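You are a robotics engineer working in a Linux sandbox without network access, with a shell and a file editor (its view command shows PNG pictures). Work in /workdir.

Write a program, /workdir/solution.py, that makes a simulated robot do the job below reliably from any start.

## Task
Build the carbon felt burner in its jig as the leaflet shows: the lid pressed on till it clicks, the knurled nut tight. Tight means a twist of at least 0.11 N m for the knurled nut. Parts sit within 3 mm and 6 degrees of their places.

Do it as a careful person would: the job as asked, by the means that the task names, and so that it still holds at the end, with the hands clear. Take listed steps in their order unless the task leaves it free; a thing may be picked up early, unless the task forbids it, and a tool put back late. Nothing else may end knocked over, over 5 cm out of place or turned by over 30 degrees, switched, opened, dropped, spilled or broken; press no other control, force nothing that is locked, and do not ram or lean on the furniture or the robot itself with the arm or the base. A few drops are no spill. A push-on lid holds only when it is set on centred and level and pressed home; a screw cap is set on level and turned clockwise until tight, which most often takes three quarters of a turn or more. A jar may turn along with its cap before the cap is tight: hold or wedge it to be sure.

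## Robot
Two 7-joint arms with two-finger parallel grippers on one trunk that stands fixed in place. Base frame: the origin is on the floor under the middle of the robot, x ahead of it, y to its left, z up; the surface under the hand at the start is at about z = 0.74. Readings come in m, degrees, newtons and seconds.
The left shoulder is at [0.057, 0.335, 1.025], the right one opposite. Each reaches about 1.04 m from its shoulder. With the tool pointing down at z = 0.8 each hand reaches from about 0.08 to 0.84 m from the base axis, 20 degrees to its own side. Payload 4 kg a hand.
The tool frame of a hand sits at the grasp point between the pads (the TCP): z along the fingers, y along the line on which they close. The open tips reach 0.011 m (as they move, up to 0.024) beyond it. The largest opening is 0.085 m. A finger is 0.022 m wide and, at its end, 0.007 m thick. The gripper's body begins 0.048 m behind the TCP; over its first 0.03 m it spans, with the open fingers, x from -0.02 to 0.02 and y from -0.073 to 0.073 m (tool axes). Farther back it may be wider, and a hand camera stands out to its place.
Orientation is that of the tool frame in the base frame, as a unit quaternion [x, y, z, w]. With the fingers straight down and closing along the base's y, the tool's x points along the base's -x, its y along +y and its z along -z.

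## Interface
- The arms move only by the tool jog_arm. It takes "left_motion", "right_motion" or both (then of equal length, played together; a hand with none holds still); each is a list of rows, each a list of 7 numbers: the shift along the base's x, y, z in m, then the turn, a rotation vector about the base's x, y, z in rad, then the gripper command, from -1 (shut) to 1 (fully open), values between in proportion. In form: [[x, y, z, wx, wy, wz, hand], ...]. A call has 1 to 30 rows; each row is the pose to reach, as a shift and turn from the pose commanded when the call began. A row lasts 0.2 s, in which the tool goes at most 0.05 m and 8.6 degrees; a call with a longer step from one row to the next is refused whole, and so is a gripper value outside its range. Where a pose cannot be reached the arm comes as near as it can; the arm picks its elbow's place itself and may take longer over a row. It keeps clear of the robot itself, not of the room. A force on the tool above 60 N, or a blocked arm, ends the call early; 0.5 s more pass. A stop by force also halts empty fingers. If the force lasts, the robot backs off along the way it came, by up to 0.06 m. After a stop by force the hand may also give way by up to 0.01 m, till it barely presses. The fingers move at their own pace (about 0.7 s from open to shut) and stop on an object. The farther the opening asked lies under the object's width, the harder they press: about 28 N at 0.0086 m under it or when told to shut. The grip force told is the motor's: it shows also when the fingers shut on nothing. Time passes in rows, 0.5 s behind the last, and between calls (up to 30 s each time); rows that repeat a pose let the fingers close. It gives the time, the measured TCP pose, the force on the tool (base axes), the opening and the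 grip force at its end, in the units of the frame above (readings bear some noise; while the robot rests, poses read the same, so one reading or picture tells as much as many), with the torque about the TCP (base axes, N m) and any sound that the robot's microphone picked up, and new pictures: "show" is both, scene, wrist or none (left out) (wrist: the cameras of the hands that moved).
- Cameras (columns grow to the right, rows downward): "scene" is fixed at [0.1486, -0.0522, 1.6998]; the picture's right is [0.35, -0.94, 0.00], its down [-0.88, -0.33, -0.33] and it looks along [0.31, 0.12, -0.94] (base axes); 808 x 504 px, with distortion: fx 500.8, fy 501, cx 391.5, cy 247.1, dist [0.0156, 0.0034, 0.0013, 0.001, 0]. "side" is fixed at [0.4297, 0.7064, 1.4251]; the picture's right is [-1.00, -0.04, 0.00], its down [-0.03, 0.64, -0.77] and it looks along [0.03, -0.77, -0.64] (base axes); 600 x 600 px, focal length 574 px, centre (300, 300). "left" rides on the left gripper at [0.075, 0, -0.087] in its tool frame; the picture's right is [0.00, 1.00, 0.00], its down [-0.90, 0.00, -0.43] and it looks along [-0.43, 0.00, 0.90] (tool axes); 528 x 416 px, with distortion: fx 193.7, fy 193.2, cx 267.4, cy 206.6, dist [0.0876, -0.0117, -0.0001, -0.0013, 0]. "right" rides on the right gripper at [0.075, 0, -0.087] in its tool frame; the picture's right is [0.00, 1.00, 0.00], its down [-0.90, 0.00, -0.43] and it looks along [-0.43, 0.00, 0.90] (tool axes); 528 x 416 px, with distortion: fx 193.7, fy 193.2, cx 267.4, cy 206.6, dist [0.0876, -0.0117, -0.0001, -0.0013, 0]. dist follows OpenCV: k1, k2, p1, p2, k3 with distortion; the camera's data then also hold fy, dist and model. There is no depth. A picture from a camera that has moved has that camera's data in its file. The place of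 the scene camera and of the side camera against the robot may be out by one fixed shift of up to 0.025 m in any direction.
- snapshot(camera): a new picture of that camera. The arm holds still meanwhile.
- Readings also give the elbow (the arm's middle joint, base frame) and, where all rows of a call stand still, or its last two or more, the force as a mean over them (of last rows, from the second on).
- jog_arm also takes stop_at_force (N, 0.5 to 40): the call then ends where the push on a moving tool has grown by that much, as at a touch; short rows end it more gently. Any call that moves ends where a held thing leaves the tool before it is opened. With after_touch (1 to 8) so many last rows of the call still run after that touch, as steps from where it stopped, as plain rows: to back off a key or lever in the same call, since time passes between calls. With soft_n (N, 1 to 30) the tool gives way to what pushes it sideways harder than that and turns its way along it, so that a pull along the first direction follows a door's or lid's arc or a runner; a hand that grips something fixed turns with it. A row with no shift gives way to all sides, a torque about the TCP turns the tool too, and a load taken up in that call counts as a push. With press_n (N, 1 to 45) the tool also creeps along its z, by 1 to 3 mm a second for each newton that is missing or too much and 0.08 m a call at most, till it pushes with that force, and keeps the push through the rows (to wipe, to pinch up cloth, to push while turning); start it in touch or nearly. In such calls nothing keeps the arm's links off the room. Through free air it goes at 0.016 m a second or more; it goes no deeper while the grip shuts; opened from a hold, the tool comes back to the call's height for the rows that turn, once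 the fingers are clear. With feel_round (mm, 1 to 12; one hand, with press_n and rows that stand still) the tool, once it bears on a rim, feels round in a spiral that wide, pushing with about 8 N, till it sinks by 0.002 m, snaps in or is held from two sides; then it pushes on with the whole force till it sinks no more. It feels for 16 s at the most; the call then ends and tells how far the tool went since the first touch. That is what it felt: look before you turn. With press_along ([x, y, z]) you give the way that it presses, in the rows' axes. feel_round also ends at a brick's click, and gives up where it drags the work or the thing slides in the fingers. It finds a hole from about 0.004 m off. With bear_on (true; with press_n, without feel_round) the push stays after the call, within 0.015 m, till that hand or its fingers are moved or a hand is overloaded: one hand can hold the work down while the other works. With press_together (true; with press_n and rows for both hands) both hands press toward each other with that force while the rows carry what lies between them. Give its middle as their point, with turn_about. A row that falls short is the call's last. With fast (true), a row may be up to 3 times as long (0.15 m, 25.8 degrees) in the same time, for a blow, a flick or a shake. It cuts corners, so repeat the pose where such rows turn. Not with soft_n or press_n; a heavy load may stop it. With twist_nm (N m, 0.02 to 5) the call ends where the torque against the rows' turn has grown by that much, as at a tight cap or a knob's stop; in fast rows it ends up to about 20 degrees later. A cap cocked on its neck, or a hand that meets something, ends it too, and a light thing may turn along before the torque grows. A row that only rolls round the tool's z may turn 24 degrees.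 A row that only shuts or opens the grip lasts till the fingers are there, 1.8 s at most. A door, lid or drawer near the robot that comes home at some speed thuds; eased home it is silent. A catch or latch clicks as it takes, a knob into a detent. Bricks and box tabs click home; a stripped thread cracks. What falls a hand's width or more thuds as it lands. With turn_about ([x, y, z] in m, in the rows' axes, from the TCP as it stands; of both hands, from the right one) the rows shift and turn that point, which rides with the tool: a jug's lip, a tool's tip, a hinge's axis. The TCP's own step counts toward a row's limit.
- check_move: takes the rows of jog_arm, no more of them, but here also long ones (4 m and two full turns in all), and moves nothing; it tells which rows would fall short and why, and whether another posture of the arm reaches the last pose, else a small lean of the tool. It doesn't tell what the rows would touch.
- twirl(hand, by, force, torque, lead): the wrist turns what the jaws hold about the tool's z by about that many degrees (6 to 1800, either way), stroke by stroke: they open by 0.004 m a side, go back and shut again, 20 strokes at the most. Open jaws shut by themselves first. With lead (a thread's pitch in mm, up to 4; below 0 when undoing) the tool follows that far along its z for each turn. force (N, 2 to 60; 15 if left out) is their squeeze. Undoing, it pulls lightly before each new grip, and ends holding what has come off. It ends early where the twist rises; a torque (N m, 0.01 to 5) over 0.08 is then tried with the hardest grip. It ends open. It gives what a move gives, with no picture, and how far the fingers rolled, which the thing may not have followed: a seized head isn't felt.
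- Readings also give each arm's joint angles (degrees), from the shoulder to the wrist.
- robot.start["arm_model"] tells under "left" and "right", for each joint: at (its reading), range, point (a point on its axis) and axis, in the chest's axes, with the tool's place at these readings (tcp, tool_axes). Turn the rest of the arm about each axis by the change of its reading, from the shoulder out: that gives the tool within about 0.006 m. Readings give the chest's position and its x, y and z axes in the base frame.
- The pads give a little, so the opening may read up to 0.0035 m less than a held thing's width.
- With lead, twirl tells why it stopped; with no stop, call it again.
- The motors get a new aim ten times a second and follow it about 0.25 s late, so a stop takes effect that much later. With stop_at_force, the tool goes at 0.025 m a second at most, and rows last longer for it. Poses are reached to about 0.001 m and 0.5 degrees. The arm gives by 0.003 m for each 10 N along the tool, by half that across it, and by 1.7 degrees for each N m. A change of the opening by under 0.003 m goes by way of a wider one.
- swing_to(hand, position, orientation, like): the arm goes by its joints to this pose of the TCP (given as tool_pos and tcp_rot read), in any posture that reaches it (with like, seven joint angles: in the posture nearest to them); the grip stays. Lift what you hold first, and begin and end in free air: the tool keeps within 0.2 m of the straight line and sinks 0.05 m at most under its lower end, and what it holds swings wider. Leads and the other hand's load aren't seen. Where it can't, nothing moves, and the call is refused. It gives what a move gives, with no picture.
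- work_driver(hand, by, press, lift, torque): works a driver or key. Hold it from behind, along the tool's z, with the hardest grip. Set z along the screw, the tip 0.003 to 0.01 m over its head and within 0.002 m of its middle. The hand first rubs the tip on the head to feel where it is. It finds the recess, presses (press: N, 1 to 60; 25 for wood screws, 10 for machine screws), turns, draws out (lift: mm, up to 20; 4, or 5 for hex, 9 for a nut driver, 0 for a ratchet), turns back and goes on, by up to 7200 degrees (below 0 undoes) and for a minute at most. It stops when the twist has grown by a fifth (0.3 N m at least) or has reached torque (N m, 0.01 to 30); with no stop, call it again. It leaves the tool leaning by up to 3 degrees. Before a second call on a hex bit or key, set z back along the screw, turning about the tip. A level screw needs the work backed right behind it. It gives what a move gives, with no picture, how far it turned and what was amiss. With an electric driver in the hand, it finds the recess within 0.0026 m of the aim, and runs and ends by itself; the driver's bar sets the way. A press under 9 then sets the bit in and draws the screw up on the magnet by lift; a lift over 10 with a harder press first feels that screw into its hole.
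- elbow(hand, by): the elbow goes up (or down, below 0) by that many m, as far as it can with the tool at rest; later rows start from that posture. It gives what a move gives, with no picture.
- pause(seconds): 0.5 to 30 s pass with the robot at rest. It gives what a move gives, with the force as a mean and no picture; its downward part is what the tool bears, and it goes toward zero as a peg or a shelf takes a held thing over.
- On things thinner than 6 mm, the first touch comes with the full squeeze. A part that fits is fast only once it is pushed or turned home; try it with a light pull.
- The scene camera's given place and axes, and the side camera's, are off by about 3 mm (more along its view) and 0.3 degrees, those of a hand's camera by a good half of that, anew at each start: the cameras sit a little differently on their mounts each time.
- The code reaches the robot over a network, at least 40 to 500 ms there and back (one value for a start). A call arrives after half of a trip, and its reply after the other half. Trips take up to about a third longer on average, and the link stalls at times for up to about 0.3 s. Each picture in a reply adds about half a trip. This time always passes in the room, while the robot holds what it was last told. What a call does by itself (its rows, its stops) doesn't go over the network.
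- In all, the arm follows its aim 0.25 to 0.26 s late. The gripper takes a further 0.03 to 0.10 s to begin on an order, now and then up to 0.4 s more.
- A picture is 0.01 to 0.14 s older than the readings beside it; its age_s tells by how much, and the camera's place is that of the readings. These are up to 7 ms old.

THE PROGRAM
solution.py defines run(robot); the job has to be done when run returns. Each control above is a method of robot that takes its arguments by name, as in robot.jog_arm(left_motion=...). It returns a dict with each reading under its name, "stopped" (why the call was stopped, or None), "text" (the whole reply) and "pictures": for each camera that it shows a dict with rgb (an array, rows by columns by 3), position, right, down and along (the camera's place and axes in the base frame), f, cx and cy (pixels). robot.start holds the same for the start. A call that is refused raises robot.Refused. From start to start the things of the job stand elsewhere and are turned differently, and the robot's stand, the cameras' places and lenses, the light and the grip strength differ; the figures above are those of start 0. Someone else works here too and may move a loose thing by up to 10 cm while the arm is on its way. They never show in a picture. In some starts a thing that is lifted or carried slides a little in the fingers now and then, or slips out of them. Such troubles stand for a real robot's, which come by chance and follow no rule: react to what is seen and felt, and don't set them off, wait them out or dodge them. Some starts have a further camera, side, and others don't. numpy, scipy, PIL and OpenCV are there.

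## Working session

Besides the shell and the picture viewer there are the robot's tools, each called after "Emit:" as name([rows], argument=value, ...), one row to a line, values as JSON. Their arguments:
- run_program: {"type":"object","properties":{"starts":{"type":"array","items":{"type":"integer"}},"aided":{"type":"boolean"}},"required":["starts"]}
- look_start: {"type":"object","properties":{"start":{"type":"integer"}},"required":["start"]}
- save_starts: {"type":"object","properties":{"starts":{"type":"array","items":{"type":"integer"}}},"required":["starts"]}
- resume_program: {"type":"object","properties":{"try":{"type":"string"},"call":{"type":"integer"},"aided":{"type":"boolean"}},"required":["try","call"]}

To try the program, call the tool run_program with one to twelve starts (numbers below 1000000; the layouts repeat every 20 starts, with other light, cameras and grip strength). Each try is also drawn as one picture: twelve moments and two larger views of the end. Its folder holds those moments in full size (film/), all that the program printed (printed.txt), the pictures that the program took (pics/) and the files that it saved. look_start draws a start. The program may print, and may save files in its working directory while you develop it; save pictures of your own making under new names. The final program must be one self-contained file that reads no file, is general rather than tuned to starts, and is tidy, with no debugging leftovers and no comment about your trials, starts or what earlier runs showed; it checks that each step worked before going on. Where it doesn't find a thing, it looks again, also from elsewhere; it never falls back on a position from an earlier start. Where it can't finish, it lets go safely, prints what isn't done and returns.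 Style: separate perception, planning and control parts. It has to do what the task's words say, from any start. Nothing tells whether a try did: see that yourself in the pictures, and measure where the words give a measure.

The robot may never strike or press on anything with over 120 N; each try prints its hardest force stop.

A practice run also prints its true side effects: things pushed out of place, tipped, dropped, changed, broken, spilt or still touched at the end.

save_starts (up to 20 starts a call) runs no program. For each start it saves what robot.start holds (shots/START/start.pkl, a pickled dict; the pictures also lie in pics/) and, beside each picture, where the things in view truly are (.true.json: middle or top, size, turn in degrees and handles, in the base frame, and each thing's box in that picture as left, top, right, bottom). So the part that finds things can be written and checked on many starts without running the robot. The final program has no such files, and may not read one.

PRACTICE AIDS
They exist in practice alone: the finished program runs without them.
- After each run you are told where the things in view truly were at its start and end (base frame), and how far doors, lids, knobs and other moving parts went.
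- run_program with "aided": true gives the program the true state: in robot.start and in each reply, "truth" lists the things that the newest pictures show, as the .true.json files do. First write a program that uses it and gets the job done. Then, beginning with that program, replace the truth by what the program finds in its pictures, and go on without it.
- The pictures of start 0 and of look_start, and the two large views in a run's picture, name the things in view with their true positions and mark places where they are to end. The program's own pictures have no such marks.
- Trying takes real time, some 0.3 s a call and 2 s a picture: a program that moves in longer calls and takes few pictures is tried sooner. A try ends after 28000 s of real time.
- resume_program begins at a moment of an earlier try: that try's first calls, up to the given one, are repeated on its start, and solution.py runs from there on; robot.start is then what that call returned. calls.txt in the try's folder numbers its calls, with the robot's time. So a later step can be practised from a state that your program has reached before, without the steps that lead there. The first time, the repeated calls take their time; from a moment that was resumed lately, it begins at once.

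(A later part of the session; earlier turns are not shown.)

Emit:
run_program(starts=[43,45,46,47,48,52,54,55,56,57,41,49], aided=true)

```text
start 43: the program ran to its end; ended at 186 s after 123 calls; force stops 0; side effects: none; picture: runs/008_start43/film.png
truly, at the start (base frame, m): brass core tube middle [0.279, 0.217, 0.768], turned -107.0 degrees; carbon felt coil middle [0.512, 0.084, 0.764], turned -175.0 degrees; drilled inner wall middle [0.291, 0.131, 0.764], turned 81.0 degrees; white wick ring middle [0.501, 0.225, 0.763], turned -40.0 degrees; gauze cover middle [0.388, 0.137, 0.756], turned -20.0 degrees; brass flame spreader middle [0.447, -0.142, 0.757], turned 118.0 degrees; brown burner lid middle [0.307, -0.055, 0.762], turned -158.0 degrees; knurled nut middle [0.384, 0.188, 0.758], turned -96.0 degrees; red lead middle [0.534, 0.51, 0.743]; burner tin middle [0.425, 0.05, 0.78], turned -90.0 degrees; felt burner project board middle [0.395, 0.05, 0.752], turned -90.0 degrees; red plug middle [0.652, 0.48, 0.746], turned -90.0 degrees; red plug middle [0.652, 0.54, 0.746], turned -90.0 degrees; grey lead middle [0.534, 0.65, 0.742]; grey plug middle [0.651, 0.62, 0.745], turned -90.0 degrees; felt burner leaflet middle [0.7, 0.005, 0.873], turned -101.0 degrees
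truly, at the end (base frame, m): brass core tube middle [0.279, 0.217, 0.768], turned -107.0 degrees; carbon felt coil middle [0.512, 0.084, 0.764], turned -175.0 degrees; drilled inner wall middle [0.291, 0.131, 0.764], turned 81.0 degrees; white wick ring middle [0.501, 0.225, 0.763], turned -40.0 degrees; gauze cover middle [0.388, 0.137, 0.756], turned -20.0 degrees; brass flame spreader middle [0.447, -0.142, 0.757], turned 118.0 degrees; brown burner lid middle [0.307, -0.055, 0.762], turned -158.0 degrees; knurled nut middle [0.384, 0.188, 0.758], turned -96.0 degrees; red lead middle [0.534, 0.51, 0.743]; red plug middle [0.652, 0.48, 0.746], turned -90.0 degrees
[-68.  17. -78.  90.  16.  86. 150.] 5.7 None
[-68.  16. -77.  90.  16.  86. 151.] 21.0 None
[-69.  16. -77.  91.  16.  86. 151.] 122.5 None
[-69.  16. -78.  91.  16.  86. 150.] 185.4 None

start 45: the program ran to its end; ended at 149 s after 123 calls; force stops 0; side effects: none; picture: runs/008_start45/film.png
truly, at the start (base frame, m): brass core tube middle [0.361, 0.066, 0.768], turned -89.0 degrees; carbon felt coil middle [0.401, 0.056, 0.764], turned 66.0 degrees; drilled inner wall middle [0.571, 0.268, 0.758], turned -154.0 degrees; white wick ring middle [0.452, 0.311, 0.751], turned 44.0 degrees; gauze cover middle [0.379, -0.251, 0.744], turned -137.0 degrees; brass flame spreader middle [0.282, 0.211, 0.745], turned -44.0 degrees; brown burner lid middle [0.608, 0.121, 0.75], turned 27.0 degrees; knurled nut middle [0.322, 0.06, 0.758], turned -156.0 degrees; burner tin middle [0.475, 0.05, 0.78], turned -90.0 degrees; felt burner project board middle [0.445, 0.05, 0.752], turned -90.0 degrees; felt burner leaflet middle [0.808, 0.038, 0.873], turned -95.0 degrees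; red lead middle [0.584, 0.51, 0.743]; red plug middle [0.702, 0.48, 0.746], turned -90.0 degrees
truly, at the end (base frame, m): brass core tube middle [0.361, 0.066, 0.768], turned -89.0 degrees; carbon felt coil middle [0.401, 0.056, 0.764], turned 66.0 degrees; drilled inner wall middle [0.571, 0.268, 0.758], turned -154.0 degrees; white wick ring middle [0.452, 0.311, 0.751], turned 44.0 degrees; gauze cover middle [0.379, -0.251, 0.744], turned -137.0 degrees; brass flame spreader middle [0.277, 0.307, 0.745], turned -51.0 degrees; brown burner lid middle [0.608, 0.121, 0.75], turned 27.0 degrees; knurled nut middle [0.322, 0.06, 0.758], turned -156.0 degrees; red lead middle [0.584, 0.51, 0.743]
[-70.  16. -78.  91.  16.  86. 151.] 3.8 None
[-69.  17. -78.  91.  16.  86. 150.] 7.2 None
[-67.  14. -72.  91.  13.  85. 154.] 102.1 None
[-69.  17. -78.  90.  16.  86. 150.] 148.8 None

start 46: the program ran to its end; ended at 141 s after 123 calls; force stops 0; side effects: none; picture: runs/008_start46/film.png
truly, at the start (base frame, m): brass core tube middle [0.341, 0.072, 0.756], turned 69.0 degrees; carbon felt coil middle [0.447, 0.316, 0.752], turned -175.0 degrees; drilled inner wall middle [0.47, 0.136, 0.764], turned -145.0 degrees; white wick ring middle [0.399, 0.053, 0.763], turned -56.0 degrees; gauze cover middle [0.521, -0.252, 0.744], turned -79.0 degrees; brass flame spreader middle [0.65, -0.144, 0.745], turned -62.0 degrees; brown burner lid middle [0.497, 0.208, 0.762], turned 8.0 degrees; knurled nut middle [0.502, -0.017, 0.758], turned 140.0 degrees; red lead middle [0.634, 0.51, 0.743]; burner tin middle [0.525, 0.05, 0.78], turned -90.0 degrees; felt burner project board middle [0.495, 0.05, 0.752], turned -90.0 degrees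; red plug middle [0.752, 0.48, 0.746], turned -90.0 degrees; red plug middle [0.752, 0.54, 0.746], turned -90.0 degrees; grey lead middle [0.634, 0.65, 0.742]; felt burner leaflet middle [0.806, -0.008, 0.873], turned -85.0 degrees; grey plug middle [0.751, 0.62, 0.745], turned -90.0 degrees
truly, at the end (base frame, m): brass core tube middle [0.341, 0.072, 0.756], turned 69.0 degrees; carbon felt coil middle [0.494, 0.292, 0.752], turned -175.0 degrees; drilled inner wall middle [0.47, 0.136, 0.764], turned -145.0 degrees; white wick ring middle [0.399, 0.053, 0.763], turned -56.0 degrees; gauze cover middle [0.521, -0.252, 0.744], turned -79.0 degrees; brass flame spreader middle [0.65, -0.144, 0.745], turned -62.0 degrees; brown burner lid middle [0.497, 0.208, 0.762], turned 8.0 degrees; knurled nut middle [0.502, -0.017, 0.758], turned 140.0 degrees; red lead middle [0.634, 0.51, 0.743]
[-69.  16. -78.  91.  16.  86. 150.] 4.2 None
[-68.  16. -77.  91.  16.  86. 151.] 6.7 None
[-69.  16. -78.  91.  16.  86. 151.] 78.8 None
[-69.  16. -78.  91.  16.  86. 150.] 141.3 None

start 47: the program ran to its end; ended at 135 s after 123 calls; force stops 0; side effects: none; picture: runs/008_start47/film.png
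truly, at the start (base frame, m): brass core tube middle [0.52, 0.0, 0.768], turned -64.0 degrees; carbon felt coil middle [0.561, 0.097, 0.752], turned -129.0 degrees; drilled inner wall middle [0.465, 0.203, 0.752], turned -35.0 degrees; white wick ring middle [0.293, -0.164, 0.763], turned -73.0 degrees; gauze cover middle [0.295, 0.086, 0.756], turned -107.0 degrees; brass flame spreader middle [0.231, -0.257, 0.745], turned 154.0 degrees; brown burner lid middle [0.558, -0.188, 0.75], turned 135.0 degrees; knurled nut middle [0.373, -0.208, 0.758], turned -81.0 degrees; burner tin middle [0.425, -0.05, 0.78], turned -90.0 degrees; felt burner project board middle [0.395, -0.05, 0.752], turned -90.0 degrees; felt burner leaflet middle [0.739, -0.044, 0.873], turned -97.0 degrees; red lead middle [0.534, 0.41, 0.743]; red plug middle [0.652, 0.38, 0.746], turned -90.0 degrees; red plug middle [0.652, 0.44, 0.746], turned -90.0 degrees
truly, at the end (base frame, m): brass core tube middle [0.52, 0.0, 0.768], turned -64.0 degrees; carbon felt coil middle [0.561, 0.097, 0.752], turned -129.0 degrees; drilled inner wall middle [0.465, 0.203, 0.752], turned -35.0 degrees; white wick ring middle [0.293, -0.164, 0.763], turned -73.0 degrees; gauze cover middle [0.295, 0.086, 0.756], turned -107.0 degrees; brass flame spreader middle [0.231, -0.257, 0.745], turned 154.0 degrees; brown burner lid middle [0.571, -0.131, 0.75], turned 146.0 degrees; knurled nut middle [0.373, -0.208, 0.758], turned -81.0 degrees; red lead middle [0.534, 0.41, 0.743]; grey lead middle [0.534, 0.55, 0.742]; red plug middle [0.652, 0.38, 0.746], turned -90.0 degrees; red plug middle [0.652, 0.44, 0.746], turned -90.0 degrees
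[-69.  16. -78.  91.  16.  86. 150.] 3.2 None
[-69.  17. -78.  91.  16.  86. 150.] 6.8 None
[-68.  16. -77.  90.  16.  86. 150.] 72.0 None
SHORT look brass flame spreader [ 0.251 -0.307  0.815] right p=[ 0.2511 -0.2346  0.8153] rv=[-0.11  0.34  0.46] w=0.0854 f=[ 0.  -1.  -0.3] gf=0.1 tq=[-0.01, 0.02, -0.04] t=112.8 [-15.2, 28.1, -54.4, 144.8, 52.6, 28.7, 95.5]
SHORT pre brass flame spreader [ 0.231 -0.257  0.805] right p=[ 0.2496 -0.2355  0.8148] rv=[-0.11  0.23  0.46] w=0.0854 f=[ 0.8 -0.8 -0.1] gf=0.1 tq=[0.01, 0.0, 0.03] t=114.1 [-21.8, 35.3, -67.1, 144.9, 61.5, 37.3, 83.8]
SHORT None [ 0.231 -0.257  0.84 ] right p=[ 0.2468 -0.2402  0.8216] rv=[-0.34  0.57  0.11] w=0.0854 f=[ 0.2 -0.7  0.3] gf=0.0 tq=[0.01, 0.0, -0.02] t=116.2 [-28.0, 49.4, -85.8, 144.7, 65.7, 55.8, 72.7]
[-69.  17. -78.  91.  16.  86. 150.] 134.9 None

start 48: the program ran to its end; ended at 132 s after 123 calls; force stops 0; side effects: none; picture: runs/008_start48/film.png
truly, at the start (base frame, m): brass core tube middle [0.345, 0.272, 0.756], turned -107.0 degrees; carbon felt coil middle [0.503, -0.017, 0.764], turned 73.0 degrees; drilled inner wall middle [0.331, 0.226, 0.764], turned -49.0 degrees; white wick ring middle [0.421, -0.059, 0.763], turned -112.0 degrees; gauze cover middle [0.39, -0.23, 0.744], turned -8.0 degrees; brass flame spreader middle [0.353, -0.158, 0.757], turned -46.0 degrees; brown burner lid middle [0.52, -0.1, 0.762], turned 158.0 degrees; knurled nut middle [0.562, 0.069, 0.746], turned 28.0 degrees; burner tin middle [0.425, 0.05, 0.78], turned -90.0 degrees; felt burner project board middle [0.395, 0.05, 0.752], turned -90.0 degrees; felt burner leaflet middle [0.742, 0.082, 0.873], turned -81.0 degrees; red lead middle [0.534, 0.51, 0.743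]; red plug middle [0.652, 0.48, 0.746], turned -90.0 degrees; red plug middle [0.652, 0.54, 0.746], turned -90.0 degrees
truly, at the end (base frame, m): brass core tube middle [0.345, 0.272, 0.756], turned -107.0 degrees; carbon felt coil middle [0.503, -0.017, 0.764], turned 73.0 degrees; drilled inner wall middle [0.331, 0.226, 0.764], turned -49.0 degrees; white wick ring middle [0.421, -0.059, 0.763], turned -112.0 degrees; gauze cover middle [0.39, -0.23, 0.744], turned -8.0 degrees; brass flame spreader middle [0.353, -0.158, 0.757], turned -46.0 degrees; brown burner lid middle [0.52, -0.1, 0.762], turned 158.0 degrees; knurled nut middle [0.562, 0.069, 0.746], turned 28.0 degrees; red lead middle [0.534, 0.51, 0.743]; red plug middle [0.652, 0.48, 0.746], turned -90.0 degrees
[-68.  17. -77.  90.  16.  86. 150.] 4.0 None
[-70.  25. -90.  90.  25.  90. 140.] 6.7 None
[-69.  16. -78.  91.  16.  86. 151.] 62.7 None
[-68.  16. -77.  90.  16.  86. 151.] 131.3 None

start 52: the program ran to its end; ended at 152 s after 123 calls; force stops 0; side effects: none; picture: runs/008_start52/film.png
truly, at the start (base frame, m): brass core tube middle [0.515, 0.1, 0.768], turned -1.0 degrees; carbon felt coil middle [0.605, 0.044, 0.752], turned 162.0 degrees; drilled inner wall middle [0.591, -0.113, 0.758], turned 46.0 degrees; white wick ring middle [0.335, -0.046, 0.763], turned -75.0 degrees; gauze cover middle [0.359, 0.054, 0.756], turned 68.0 degrees; brass flame spreader middle [0.449, 0.083, 0.757], turned -102.0 degrees; brown burner lid middle [0.406, -0.273, 0.75], turned 162.0 degrees; knurled nut middle [0.603, -0.039, 0.746], turned -57.0 degrees; burner tin middle [0.475, 0.0, 0.78], turned -90.0 degrees; felt burner project board middle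 [0.445, 0.0, 0.752], turned -90.0 degrees; red lead middle [0.584, 0.46, 0.743]; red plug middle [0.702, 0.43, 0.746], turned -90.0 degrees; felt burner leaflet middle [0.785, -0.065, 0.873], turned -82.0 degrees; red plug middle [0.702, 0.49, 0.746], turned -90.0 degrees
truly, at the end (base frame, m): brass core tube middle [0.515, 0.1, 0.768], turned -1.0 degrees; carbon felt coil middle [0.605, 0.044, 0.752], turned 162.0 degrees; drilled inner wall middle [0.591, -0.113, 0.758], turned 46.0 degrees; white wick ring middle [0.335, -0.046, 0.763], turned -75.0 degrees; gauze cover middle [0.359, 0.054, 0.756], turned 68.0 degrees; brass flame spreader middle [0.449, 0.083, 0.757], turned -102.0 degrees; brown burner lid middle [0.406, -0.273, 0.75], turned 162.0 degrees; knurled nut middle [0.603, -0.039, 0.746], turned -57.0 degrees; red lead middle [0.584, 0.46, 0.743]
[-69.  17. -78.  91.  16.  86. 150.] 2.6 None
[-69.  17. -78.  91.  16.  86. 150.] 6.3 None
[-69.  16. -78.  91.  16.  85. 151.] 78.7 None
[-68.  16. -77.  91.  16.  86. 150.] 152.1 None

start 54: the program ran to its end; ended at 167 s after 123 calls; force stops 0; side effects: none; picture: runs/008_start54/film.png
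truly, at the start (base frame, m): brass core tube middle [0.594, 0.079, 0.756], turned -66.0 degrees; carbon felt coil middle [0.552, 0.111, 0.764], turned -144.0 degrees; drilled inner wall middle [0.598, 0.167, 0.752], turned -166.0 degrees; white wick ring middle [0.475, 0.352, 0.751], turned -75.0 degrees; gauze cover middle [0.312, -0.061, 0.755], turned 140.0 degrees; brass flame spreader middle [0.353, 0.02, 0.757], turned -23.0 degrees; brown burner lid middle [0.508, -0.148, 0.75], turned -39.0 degrees; knurled nut middle [0.436, -0.052, 0.758], turned -79.0 degrees; burner tin middle [0.475, 0.1, 0.78], turned -90.0 degrees; felt burner project board middle [0.445, 0.1, 0.752], turned -90.0 degrees; felt burner leaflet middle [0.793, 0.104, 0.873], turned -77.0 degrees; red lead middle [0.584, 0.56, 0.743]
truly, at the end (base frame, m): brass core tube middle [0.594, 0.079, 0.756], turned -66.0 degrees; carbon felt coil middle [0.552, 0.111, 0.764], turned -144.0 degrees; drilled inner wall middle [0.629, 0.104, 0.752], turned -166.0 degrees; white wick ring middle [0.475, 0.352, 0.751], turned -75.0 degrees; gauze cover middle [0.312, -0.061, 0.755], turned 140.0 degrees; brass flame spreader middle [0.353, 0.02, 0.757], turned -23.0 degrees; brown burner lid middle [0.508, -0.148, 0.75], turned -39.0 degrees; knurled nut middle [0.436, -0.052, 0.758], turned -79.0 degrees; red lead middle [0.584, 0.56, 0.743]; burner tin middle [0.475, 0.1, 0.78], turned -90.0 degrees
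[-69.  16. -78.  91.  16.  86. 150.] 3.8 None
[-68.  17. -78.  90.  16.  86. 150.] 6.6 None
[-69.  16. -78.  91.  16.  86. 150.] 96.5 None
[-69.  17. -78.  90.  16.  86. 150.] 166.5 None

start 55: the program ran to its end; ended at 136 s after 123 calls; force stops 0; side effects: none; picture: runs/008_start55/film.png
truly, at the start (base frame, m): brass core tube middle [0.419, 0.158, 0.768], turned -118.0 degrees; carbon felt coil middle [0.242, -0.015, 0.752], turned -120.0 degrees; drilled inner wall middle [0.576, -0.002, 0.752], turned -113.0 degrees; white wick ring middle [0.523, 0.177, 0.763], turned -45.0 degrees; gauze cover middle [0.282, -0.142, 0.756], turned -116.0 degrees; brass flame spreader middle [0.376, -0.193, 0.745], turned 177.0 degrees; brown burner lid middle [0.519, -0.084, 0.762], turned -43.0 degrees; knurled nut middle [0.283, 0.096, 0.758], turned -70.0 degrees; burner tin middle [0.425, 0.05, 0.78], turned -90.0 degrees; felt burner project board middle [0.395, 0.05, 0.752], turned -90.0 degrees; felt burner leaflet middle [0.758, 0.029, 0.873], turned -92.0 degrees; red plug middle [0.652, 0.48, 0.746], turned -90.0 degrees; red lead middle [0.534, 0.51, 0.743]
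truly, at the end (base frame, m): brass core tube middle [0.419, 0.158, 0.768], turned -118.0 degrees; carbon felt coil middle [0.242, -0.015, 0.752], turned -120.0 degrees; drilled inner wall middle [0.576, -0.002, 0.752], turned -113.0 degrees; white wick ring middle [0.523, 0.177, 0.763], turned -45.0 degrees; gauze cover middle [0.282, -0.142, 0.756], turned -116.0 degrees; brass flame spreader middle [0.305, -0.202, 0.745], turned 177.0 degrees; brown burner lid middle [0.519, -0.084, 0.762], turned -43.0 degrees; knurled nut middle [0.283, 0.096, 0.758], turned -70.0 degrees; red lead middle [0.534, 0.51, 0.743]; red plug middle [0.652, 0.48, 0.746], turned -90.0 degrees
[-66.  14. -72.  91.  13.  85. 154.] 2.5 None
[-68.  16. -78.  91.  16.  86. 150.] 5.8 None
[-69.  16. -78.  91.  16.  86. 150.] 64.2 None
[-69.  17. -78.  91.  16.  86. 150.] 136.1 None

start 56: the program ran to its end; ended at 157 s after 123 calls; force stops 0; side effects: none; picture: runs/008_start56/film.png
truly, at the start (base frame, m): brass core tube middle [0.512, 0.097, 0.768], turned 104.0 degrees; carbon felt coil middle [0.401, 0.15, 0.752], turned 57.0 degrees; drilled inner wall middle [0.285, 0.021, 0.752], turned 103.0 degrees; white wick ring middle [0.606, -0.108, 0.751], turned 95.0 degrees; gauze cover middle [0.307, -0.173, 0.753], turned 126.0 degrees; brass flame spreader middle [0.444, 0.027, 0.757], turned 34.0 degrees; brown burner lid middle [0.573, -0.19, 0.762], turned -80.0 degrees; knurled nut middle [0.281, -0.364, 0.746], turned 178.0 degrees; burner tin middle [0.475, -0.1, 0.78], turned -90.0 degrees; felt burner project board middle [0.445, -0.1, 0.752], turned -90.0 degrees; felt burner leaflet middle [0.806, -0.165, 0.873], turned -88.0 degrees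; red lead middle [0.584, 0.36, 0.743]; yellow match box middle [0.895, -0.475, 0.748], turned -75.0 degrees
truly, at the end (base frame, m): brass core tube middle [0.512, 0.097, 0.768], turned 104.0 degrees; carbon felt coil middle [0.401, 0.15, 0.752], turned 57.0 degrees; drilled inner wall middle [0.285, 0.021, 0.752], turned 103.0 degrees; white wick ring middle [0.606, -0.108, 0.751], turned 95.0 degrees; gauze cover middle [0.307, -0.173, 0.753], turned 126.0 degrees; brass flame spreader middle [0.444, 0.027, 0.757], turned 34.0 degrees; brown burner lid middle [0.573, -0.19, 0.762], turned -80.0 degrees; knurled nut middle [0.281, -0.364, 0.746], turned 178.0 degrees; red lead middle [0.584, 0.36, 0.743]; grey lead middle [0.584, 0.5, 0.742]; burner tin middle [0.475, -0.1, 0.78], turned -90.0 degrees
[-68.  17. -77.  90.  16.  86. 150.] 16.2 None
[-69.  17. -78.  91.  16.  86. 150.] 20.7 None
[-69.  16. -78.  91.  16.  86. 151.] 89.3 None
[-67.  15. -74.  91.  14.  85. 152.] 157.4 None

start 57: the program ran to its end; ended at 152 s after 123 calls; force stops 0; side effects: none; picture: runs/008_start57/film.png
truly, at the start (base frame, m): brass core tube middle [0.282, 0.201, 0.768], turned -141.0 degrees; carbon felt coil middle [0.551, -0.103, 0.752], turned 56.0 degrees; drilled inner wall middle [0.355, 0.224, 0.758], turned -152.0 degrees; white wick ring middle [0.516, -0.012, 0.763], turned 166.0 degrees; gauze cover middle [0.475, -0.115, 0.756], turned 98.0 degrees; brass flame spreader middle [0.427, 0.107, 0.757], turned 89.0 degrees; brown burner lid middle [0.298, 0.021, 0.762], turned -7.0 degrees; knurled nut middle [0.483, -0.168, 0.758], turned -63.0 degrees; burner tin middle [0.425, 0.0, 0.78], turned -90.0 degrees; felt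 burner project board middle [0.395, 0.0, 0.752], turned -90.0 degrees; felt burner leaflet middle [0.705, -0.067, 0.873], turned -92.0 degrees; red lead middle [0.534, 0.46, 0.743]; red plug middle [0.652, 0.43, 0.746], turned -90.0 degrees; red plug middle [0.652, 0.49, 0.746], turned -90.0 degrees
truly, at the end (base frame, m): brass core tube middle [0.282, 0.201, 0.768], turned -141.0 degrees; carbon felt coil middle [0.551, -0.103, 0.752], turned 56.0 degrees; drilled inner wall middle [0.355, 0.224, 0.758], turned -152.0 degrees; white wick ring middle [0.516, -0.012, 0.763], turned 166.0 degrees; gauze cover middle [0.475, -0.115, 0.756], turned 98.0 degrees; brass flame spreader middle [0.427, 0.107, 0.757], turned 89.0 degrees; brown burner lid middle [0.298, 0.021, 0.762], turned -7.0 degrees; knurled nut middle [0.483, -0.168, 0.758], turned -63.0 degrees; red lead middle [0.534, 0.46, 0.743]; red plug middle [0.652, 0.43, 0.746], turned -90.0 degrees; grey lead middle [0.534, 0.6, 0.742]; red plug middle [0.652, 0.49, 0.746], turned -90.0 degrees
[-68.  17. -78.  90.  16.  86. 150.] 4.6 None
[-68.  17. -77.  90.  16.  86. 150.] 14.4 None
[-68.  17. -78.  90.  16.  86. 150.] 85.3 None
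[-69.  17. -78.  91.  16.  86. 150.] 152.0 None

start 41: the program ran to its end; ended at 153 s after 123 calls; force stops 0; side effects: none; picture: runs/008_start41/film.png
truly, at the start (base frame, m): brass core tube middle [0.39, -0.065, 0.768], turned -31.0 degrees; carbon felt coil middle [0.604, 0.18, 0.752], turned 104.0 degrees; drilled inner wall middle [0.345, 0.054, 0.752], turned 86.0 degrees; white wick ring middle [0.637, 0.037, 0.759], turned 103.0 degrees; gauze cover middle [0.458, 0.168, 0.753], turned -41.0 degrees; brass flame spreader middle [0.588, -0.133, 0.757], turned -40.0 degrees; brown burner lid middle [0.41, -0.134, 0.762], turned -157.0 degrees; knurled nut middle [0.64, -0.067, 0.75], turned 98.0 degrees; burner tin middle [0.525, -0.05, 0.78], turned -90.0 degrees; felt burner project board middle [0.495, -0.05, 0.752], turned -90.0 degrees; felt burner leaflet middle [0.834, -0.047, 0.873], turned -82.0 degrees
truly, at the end (base frame, m): brass core tube middle [0.39, -0.065, 0.768], turned -31.0 degrees; carbon felt coil middle [0.604, 0.18, 0.752], turned 104.0 degrees; drilled inner wall middle [0.345, 0.054, 0.752], turned 86.0 degrees; white wick ring middle [0.637, 0.037, 0.759], turned 103.0 degrees; gauze cover middle [0.458, 0.168, 0.753], turned -41.0 degrees; brass flame spreader middle [0.588, -0.133, 0.757], turned -40.0 degrees; brown burner lid middle [0.41, -0.134, 0.762], turned -157.0 degrees; knurled nut middle [0.64, -0.067, 0.75], turned 98.0 degrees; red lead middle [0.634, 0.41, 0.743]
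[-68.  16. -77.  90.  16.  86. 150.] 3.5 None
[-68.  17. -78.  91.  16.  86. 150.] 7.3 None
[-68.  17. -78.  90.  16.  86. 150.] 85.1 None
[-69.  16. -78.  91.  16.  86. 150.] 152.6 None

start 49: the program ran to its end; ended at 152 s after 123 calls; force stops 0; side effects: none; picture: runs/008_start49/film.png
truly, at the start (base frame, m): brass core tube middle [0.544, -0.111, 0.746], turned -90.0 degrees; carbon felt coil middle [0.407, -0.138, 0.764], turned -173.0 degrees; drilled inner wall middle [0.243, -0.052, 0.752], turned -97.0 degrees; white wick ring middle [0.515, -0.213, 0.763], turned 24.0 degrees; gauze cover middle [0.433, -0.353, 0.744], turned -53.0 degrees; brass flame spreader middle [0.522, -0.033, 0.757], turned -32.0 degrees; brown burner lid middle [0.459, 0.139, 0.762], turned 179.0 degrees; knurled nut middle [0.293, 0.059, 0.758], turned 60.0 degrees; burner tin middle [0.425, -0.05, 0.78], turned -90.0 degrees; felt burner project board middle [0.395, -0.05, 0.752], turned -90.0 degrees; felt burner leaflet middle [0.687, -0.111, 0.873], turned -90.0 degrees; red lead middle [0.534, 0.41, 0.743]
truly, at the end (base frame, m): brass core tube middle [0.552, -0.06, 0.746], turned -87.0 degrees; carbon felt coil middle [0.407, -0.138, 0.764], turned -173.0 degrees; drilled inner wall middle [0.243, -0.052, 0.752], turned -97.0 degrees; white wick ring middle [0.515, -0.213, 0.763], turned 24.0 degrees; gauze cover middle [0.433, -0.353, 0.744], turned -53.0 degrees; brass flame spreader middle [0.522, -0.033, 0.757], turned -32.0 degrees; brown burner lid middle [0.459, 0.139, 0.762], turned 179.0 degrees; knurled nut middle [0.293, 0.059, 0.758], turned 60.0 degrees; red lead middle [0.534, 0.41, 0.743]; grey lead middle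 [0.534, 0.55, 0.742]; red plug middle [0.652, 0.38, 0.746], turned -90.0 degrees; red plug middle [0.652, 0.44, 0.746], turned -90.0 degrees
[-66.  14. -72.  91.  13.  85. 154.] 2.0 None
[-69.  16. -78.  91.  16.  86. 150.] 6.4 None
[-69.  16. -78.  91.  16.  86. 150.] 62.5 None
[-69.  16. -78.  91.  16.  86. 150.] 152.1 None
```

```bash
cd /workdir; ls; cat lib0.py; cat cam0.py; cat sheet.py
```

```text
__pycache__
cam0.py
dims.py
lib0.py
m18.npy
pics
runs
sheet.py
shots
solution.py
start0
t1.py
v
import numpy as np, pickle, os
from scipy.spatial.transform import Rotation as Rot
DOWN=np.array([[-1,0,0],[0,1,0],[0,0,-1.]])
CAMP=np.array([0.075,0,-0.087]); CAMR=np.array([[0,1,0],[-0.9026,0,-0.4305],[-0.4305,0,0.9026]]).T
def rz(a): return Rot.from_euler('z',a,degrees=True).as_matrix()
def ry(a): return Rot.from_euler('y',a,degrees=True).as_matrix()
def rx(a): return Rot.from_euler('x',a,degrees=True).as_matrix()
def down(yaw=0): return rz(yaw)@DOWN
def tip(w): return 0.011+np.sqrt(0.05715**2-(w/2-0.00544)**2)-0.0435
def gcmd(w): return float(np.clip(w/0.085*2-1,-1,1))
LOG=[]
class Arm:
    def __init__(s,robot,side):
        s.r=robot; s.side=side; s.g=1.; s.upd(robot.start)
    def upd(s,r):
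        s.last=r; s.p=np.array(r[s.side+'_tool_pos']); s.R=Rot.from_quat(r[s.side+'_tcp_rot']).as_matrix()
        s.w=r[s.side+'_width']; s.f=np.array(r[s.side+'_contact_force'])
        return r
    def go(s,p,R=None,g=None,step=0.045,hold=0,**kw):
        p=np.array(p,float); R=s.R if R is None else R; g=s.g if g is None else g; s.g=g
        while True:
            d=p-s.p; w=Rot.from_matrix(R@s.R.T).as_rotvec()
            n=max(1,int(np.ceil(max(np.linalg.norm(d)/step,np.degrees(np.linalg.norm(w))/8.))))
            m=min(n,30-hold)
            rows=[list(d*(i+1)/n)+list(w*(i+1)/n)+[g] for i in range(m)]
            rows+= [rows[-1]]*hold
            s.upd(s.r.jog_arm(**{s.side+'_motion':[[float(x) for x in r] for r in rows]},**kw))
            if s.last['stopped']: print('STOP',s.last['stopped']); break
            if m==n: break
        return s.last
    def grip(s,w,**kw):
        s.g=gcmd(w); return s.upd(s.r.jog_arm(**{s.side+'_motion':[[0,0,0,0,0,0,s.g]]},**kw))
    def snap(s,tag,cam=None):
        r=s.r.snapshot(camera=cam or s.side)
        LOG.append(dict(tag=tag,side=s.side,pic=r['pictures'][cam or s.side],truth=r.get('truth'),read={k:v for k,v in s.last.items() if k not in('pictures','truth')},rkeys=list(r.keys())))
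        return r
    def st(s): return f"{s.side} p={s.p.round(4)} rv={np.degrees(Rot.from_matrix(s.R@DOWN.T).as_rotvec()).round(2)} w={s.w} f={s.f} gf={s.last[s.side+'_grasp_force']} tq={s.last[s.side+'_torque']} t={s.last['time']}"
def dump(n='log.pkl'): pickle.dump(LOG,open(n,'wb'))
def view(target,R,dist,ang=0):
    """tool position that has target at dist from camera, ang deg from tool z toward the fingers"""
    a=np.radians(ang); return np.array(target)-R@(CAMP+dist*np.array([-np.sin(a),0,np.cos(a)]))
import numpy as np, cv2
class Cam:
    def __init__(s,p):
        s.rgb=p['rgb']; s.c=np.array(p['position'],float); R=np.array([p['right'],p['down'],p['along']],float)
        u,_,vt=np.linalg.svd(R); s.R=u@vt
        s.f=np.array([p['f'],p.get('fy',p['f'])]); s.pp=np.array([p['cx'],p['cy']]); s.d=np.array(p.get('dist',np.zeros(5)),float)
    def proj(s,X):
        q=(X-s.c)@s.R.T; x=q[...,0]/q[...,2]; y=q[...,1]/q[...,2]; k1,k2,p1,p2,k3=s.d; r2=x*x+y*y
        k=1+r2*(k1+r2*(k2+r2*k3))
        return np.stack([x*k+2*p1*x*y+p2*(r2+2*x*x),y*k+p1*(r2+2*y*y)+2*p2*x*y],-1)*s.f+s.pp
    def plane(s,x0,x1,y0,y1,z,res):
        xs=np.arange(x1,x0,-res); ys=np.arange(y1,y0,-res)
        X=np.stack(np.broadcast_arrays(xs[:,None],ys[None],z),-1); uv=s.proj(X).astype(np.float32)
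        return cv2.remap(s.rgb,uv[...,0],uv[...,1],cv2.INTER_CUBIC)
import numpy as np, cv2, pickle
def sheet(ims,path,cols,scale=1,labels=None):
    h,w=max(i.shape[0] for i in ims),max(i.shape[1] for i in ims); h=int(h*scale); w=int(w*scale)
    rows=(len(ims)+cols-1)//cols; W=np.zeros((rows*h,cols*w,3),np.uint8)
    for i,im in enumerate(ims):
        if im.ndim==2: im=np.dstack([im]*3)
        im=np.clip(im,0,255).astype(np.uint8)
        if scale!=1: im=cv2.resize(im,(int(im.shape[1]*scale),int(im.shape[0]*scale)),interpolation=cv2.INTER_CUBIC if scale>1 else cv2.INTER_AREA)
        im=np.ascontiguousarray(im)
        if labels: cv2.putText(im,str(labels[i]),(2,12),0,0.4,(255,255,0),1)
        W[(i//cols)*h:(i//cols)*h+im.shape[0],(i%cols)*w:(i%cols)*w+im.shape[1]]=im
    cv2.imwrite(path,W[...,::-1])
```

```bash
cd /workdir; cat dims.py; cat solution.py; ls runs; du -sh runs shots
```

```text
import numpy as np, cv2, pickle, sys
from scipy.spatial.transform import Rotation as Rot
from cam0 import Cam
from sheet import sheet
from scipy.ndimage import map_coordinates
def prep(c):
    L=np.log(c.rgb.astype(np.float32)+20); L=cv2.GaussianBlur(L,(0,0),0.6)
    m=L.mean(2,keepdims=True); L=m+2*(L-m)
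    c.g=np.dstack([cv2.Sobel(L,cv2.CV_32F,1,0,ksize=1)/2,cv2.Sobel(L,cv2.CV_32F,0,1,ksize=1)/2])
    c.c0=c.c.copy(); c.R0=c.R.copy(); return c
def samp(im,uv):
    uv=uv.astype(np.float32); f=lambda a: cv2.remap(a,uv[...,0],uv[...,1],cv2.INTER_CUBIC)
    return f(im[...,:3].copy()),f(im[...,3:].copy())
def hidden(rings,P,C,eps=0.35):
    D=C-P; out=np.zeros(len(P),bool)
    a=D[:,0]**2+D[:,1]**2+1e-12; b=P[:,0]*D[:,0]+P[:,1]*D[:,1]; c=P[:,0]**2+P[:,1]**2
    for ri,ro,z0,z1 in rings:
        t0=(z0+eps-P[:,2])/D[:,2]; t1=(z1-eps-P[:,2])/D[:,2]; lo=np.maximum(np.minimum(t0,t1),0); hi=np.minimum(np.maximum(t0,t1),1)
        rho=lambda t: np.sqrt(a*t*t+2*b*t+c)
        out|=(hi>lo)&(np.maximum(rho(lo),rho(hi))>ri+eps)&(rho(np.clip(-b/a,lo,hi))<ro-eps)
    return out
def outline(rings,edges,sides,c,ax,cam,n=48):
    d=(cam.c-c)*1e3; zc=d@ax; e1=d-zc*ax; rc=np.linalg.norm(e1); e1/=rc; B=np.stack([e1,np.cross(ax,e1),ax])
    ph=(np.arange(n)+.5)*2*np.pi/n; P=[];T=[];I=[]
    for i,(r,z) in enumerate(edges):
        P.append(np.c_[r*np.cos(ph),r*np.sin(ph),z+0*ph]); T.append(np.c_[-np.sin(ph),np.cos(ph),0*ph]); I+=[i]*n
    for j,(r,z0,z1) in enumerate(sides):
        if rc>3*r:
          for s in (1,-1):
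            a=s*np.arccos(r/rc); z=np.linspace(z0,z1,10)[1:-1]
            P.append(np.c_[r*np.cos(a)+0*z,r*np.sin(a)+0*z,z]); T.append(np.c_[0*z,0*z,1+0*z]); I+=[len(edges)+j]*8
    P=np.vstack(P);T=np.vstack(T);I=np.array(I); ok=~hidden(rings,P,np.array([rc,0,zc]))
    rad=P*[1,1,0]; rad/=np.linalg.norm(rad,axis=1)[:,None]
    return c+P[ok]@B/1e3,T[ok]@B,rad[ok]@B,I[ok]
def measure(cam,X,T,reach):
    uv=cam.proj(X); t=cam.proj(X+T*1e-4)-uv; t/=np.linalg.norm(t,axis=1)[:,None]; n=np.c_[-t[:,1],t[:,0]]
    o=np.arange(-reach-.25,reach+.3,0.25); gx,gy=samp(cam.g,uv[:,None]+o[None,:,None]*n[:,None])
    e=np.linalg.norm(gx*n[:,None,:1]+gy*n[:,None,1:],axis=2)
    pk=(e[:,1:-1]>=e[:,:-2])&(e[:,1:-1]>e[:,2:]); s=pk*np.sqrt(e[:,1:-1])*np.exp(-.5*(o[1:-1]/(0.7*reach))**2)
    k=s.argmax(1)+1; i=np.arange(len(k)); a,b,c=e[i,k-1],e[i,k],e[i,k+1]
    d=o[k]+0.125*(a-c)/np.minimum(a-2*b+c,-1e-9); w=(s.max(1)>0)*b*b/(b*b+0.06**2)
    G=np.stack([((cam.proj(X+v*1e-5)-uv)*n).sum(1)*1e2 for v in np.eye(3)],1)
    return uv,np.where(w>0,d,0),w,G
def fit(rings,edges,sides,c,ax,cams,sig,mount=None,its=(3,3,2,2,1.5,1.5,1.2,1.2,1.2)):
    edges=np.array(edges,float); sides=np.array(sides,float).reshape(-1,3); ne=len(edges); ns=len(sides); c=np.array(c,float); ax=np.array(ax,float)
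    mount=np.zeros(6) if mount is None else mount.copy()
    S=np.r_[sig['p'],[sig['a']]*3,[sig['r']]*(ne+ns),np.broadcast_to(sig['z'],ne),sig['m']]+1e-7; tot=np.zeros(len(S))
    for reach in its:
        H=np.diag(1/S**2); g=-tot/S**2; res=[]
        for cam in cams:
            cam.c=cam.c0+cam.R0.T@mount[:3]/1e3; cam.R=Rot.from_rotvec(-mount[3:]).as_matrix()@cam.R0
            X,T,rad,I=outline(rings,edges,sides,c,ax,cam); uv,d,w,G=measure(cam,X,T,reach)
            one=np.eye(ne+ns)[I]
            J=np.c_[G,np.cross((X-c)*1e3,G),one*(G*rad).sum(1)[:,None],one[:,:ne]*(G@ax)[:,None],-G@cam.R.T,-np.cross((X-cam.c)*1e3,G)@cam.R.T]
            w=w/(1+(d/(0.4*reach))**2)/1.0**2; H+=J.T@(J*w[:,None]); g+=J.T@(w*d); res.append((uv,d,w,I))
        x=np.linalg.solve(H,g); tot+=x
        c=c+x[:3]/1e3; ax=Rot.from_rotvec(x[3:6]).apply(ax); edges[:,0]+=x[6:6+ne]; sides[:,0]+=x[6+ne:6+ne+ns]; edges[:,1]+=x[6+ne+ns:6+2*ne+ns]; mount+=x[-6:]
    return c,ax,edges,sides,mount,res
def draw(cams,res,half=60,sc=3):
    out=[]
    for cam,(uv,d,w,I) in zip(cams,res):
        m=((uv.min(0)+uv.max(0))/2); M=np.array([[sc,0,(half-m[0])*sc],[0,sc,(half-m[1])*sc]])
        im=cv2.warpAffine(((cam.rgb/255.)**.7*255).astype(np.uint8),M,(2*half*sc,2*half*sc),flags=cv2.INTER_CUBIC)
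        for p,ww in zip(uv,w): cv2.circle(im,tuple(((p-m+half)*sc).round().astype(int).tolist()),1,(0,255,0) if ww>.4 else (255,0,0),-1)
        out.append(im)
    return out
if __name__=='__main__':
    np.set_printoptions(precision=2,suppress=True,linewidth=200)
    L=pickle.load(open('runs/003_start18/log.pkl','rb'))
    cams=[prep(Cam(l['pic'])) for l in L if l['tag']=='tin']
    rings=[(26,28,0,14),(0,2.5,0,56)]; 
    r=fit(rings,[(28,14),(26,14),(26,4),(2.2,56)],[(2.5,8,54)],[.425,.05,.752],[0,0,1],cams,dict(p=[3,3,0],a=0,r=0.01,z=0.01,m=[2,2,2,.003,.003,.003]),its=(6,5,4,3,3))
    r=fit(rings,r[2],r[3],r[0],r[1],cams,dict(p=[3,3,0],a=0,r=1,z=[2,2,.5,.3],m=[2,2,2,.003,.003,.003]),mount=r[4])
    print(r[0]*1e3,r[2],r[3],r[4][:3],np.degrees(r[4][3:]))
    sheet(draw(cams,r[5],75,2),'v/a.png',5)
    np.save('m18.npy',r[4])
import sys; sys.path.insert(0,'/workdir')
from lib0 import *
PARTS=['brass core tube','carbon felt coil','drilled inner wall','white wick ring','gauze cover','brass flame spreader','brown burner lid','knurled nut']
def run(robot):
  try:
    T={t['name']:t for t in robot.start['truth']}
    L=Arm(robot,'left'); R=Arm(robot,'right')
    def go(A,p,Rt,tag=None,hold=2):
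        A.go(p,Rt,hold=hold if tag else 0)
        e=np.linalg.norm(A.p-p); ea=np.degrees(Rot.from_matrix(A.R@Rt.T).magnitude())
        if e>0.008 or ea>2: print('SHORT',tag,np.round(p,3),A.st(),A.last[A.side+'_joint angles'])
        if tag:
            r=A.snap(tag)
            for t in r['truth']: T[t['name']]=t
    def park(A,s):
        try:
            A.upd(robot.swing_to(hand=A.side,position=[0.40,s*0.38,1.10],orientation=Rot.from_matrix(down(s*20)).as_quat().tolist(),like=[-50,25,-70,90,25,85,140])); print(np.round(A.last[A.side+'_joint angles']),A.last['time'],A.last['stopped'])
        except robot.Refused as e: print('REFUSED',e)
    park(R,-1); park(L,1); L.snap('scene','scene')
    for t in LOG[-1]['truth']: T[t['name']]=t
    tin=np.array(T['burner tin']['centre'])
    for A,s in ((L,1),(R,-1)):
        go(A,[0.42,s*0.10,1.05],down(0),'first')
        for dx,dy in ((-0.10,0.22),(0.04,0.22),(0.04,0.06),(-0.10,0.06)):
            go(A,[tin[0]+dx,tin[1]+s*dy,0.92],down(0),'survey')
        for yaw,tl in ((0,25),(0,-18),(60,0),(120,20),(120,-18)):
            Rt=rz(s*yaw)@ry(tl)@DOWN
            go(A,np.array([tin[0],tin[1],0.945])-Rt@CAMP,Rt,'rot')
        go(A,[tin[0],tin[1],0.86],down(s*60)); go(A,[tin[0],tin[1],0.86],down(0))
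        for dy in (0.06,-0.06): go(A,[tin[0]+0.0,tin[1]+dy,0.835],down(0),'tin')
        for n in PARTS:
            if n not in T: print('missing',n); continue
            c=np.array(T[n]['centre'])
            if s*c[1]<0 or (c[1]==0 and s<0): continue
            z=0.835 if np.linalg.norm((c-tin)[:2])<0.15 else 0.815
            go(A,[c[0]+0.02,c[1]+0.05,0.84],down(0))
            go(A,[c[0]+0.02,c[1]+0.05,z],down(0),'look '+n)
            go(A,[c[0]+0.02,c[1]-0.05,z],down(0),'look '+n)
            go(A,[c[0],c[1],0.825 if np.linalg.norm((c-tin)[:2])<0.10 else 0.805],down(0),'pre '+n)
            go(A,[c[0],c[1],0.84],down(0))
        go(A,A.p+[0,0,0.06],down(0)); park(A,s)
  finally: dump()
002_start0
003_start18
004_start18
005_start18
006_start18
007_start20
007_start21
007_start22
007_start24
007_start29
007_start30
007_start31
007_start33
008_start41
008_start43
008_start45
008_start46
008_start47
008_start48
008_start49
008_start52
008_start54
008_start55
008_start56
008_start57
1.2G	runs
100M	shots
```

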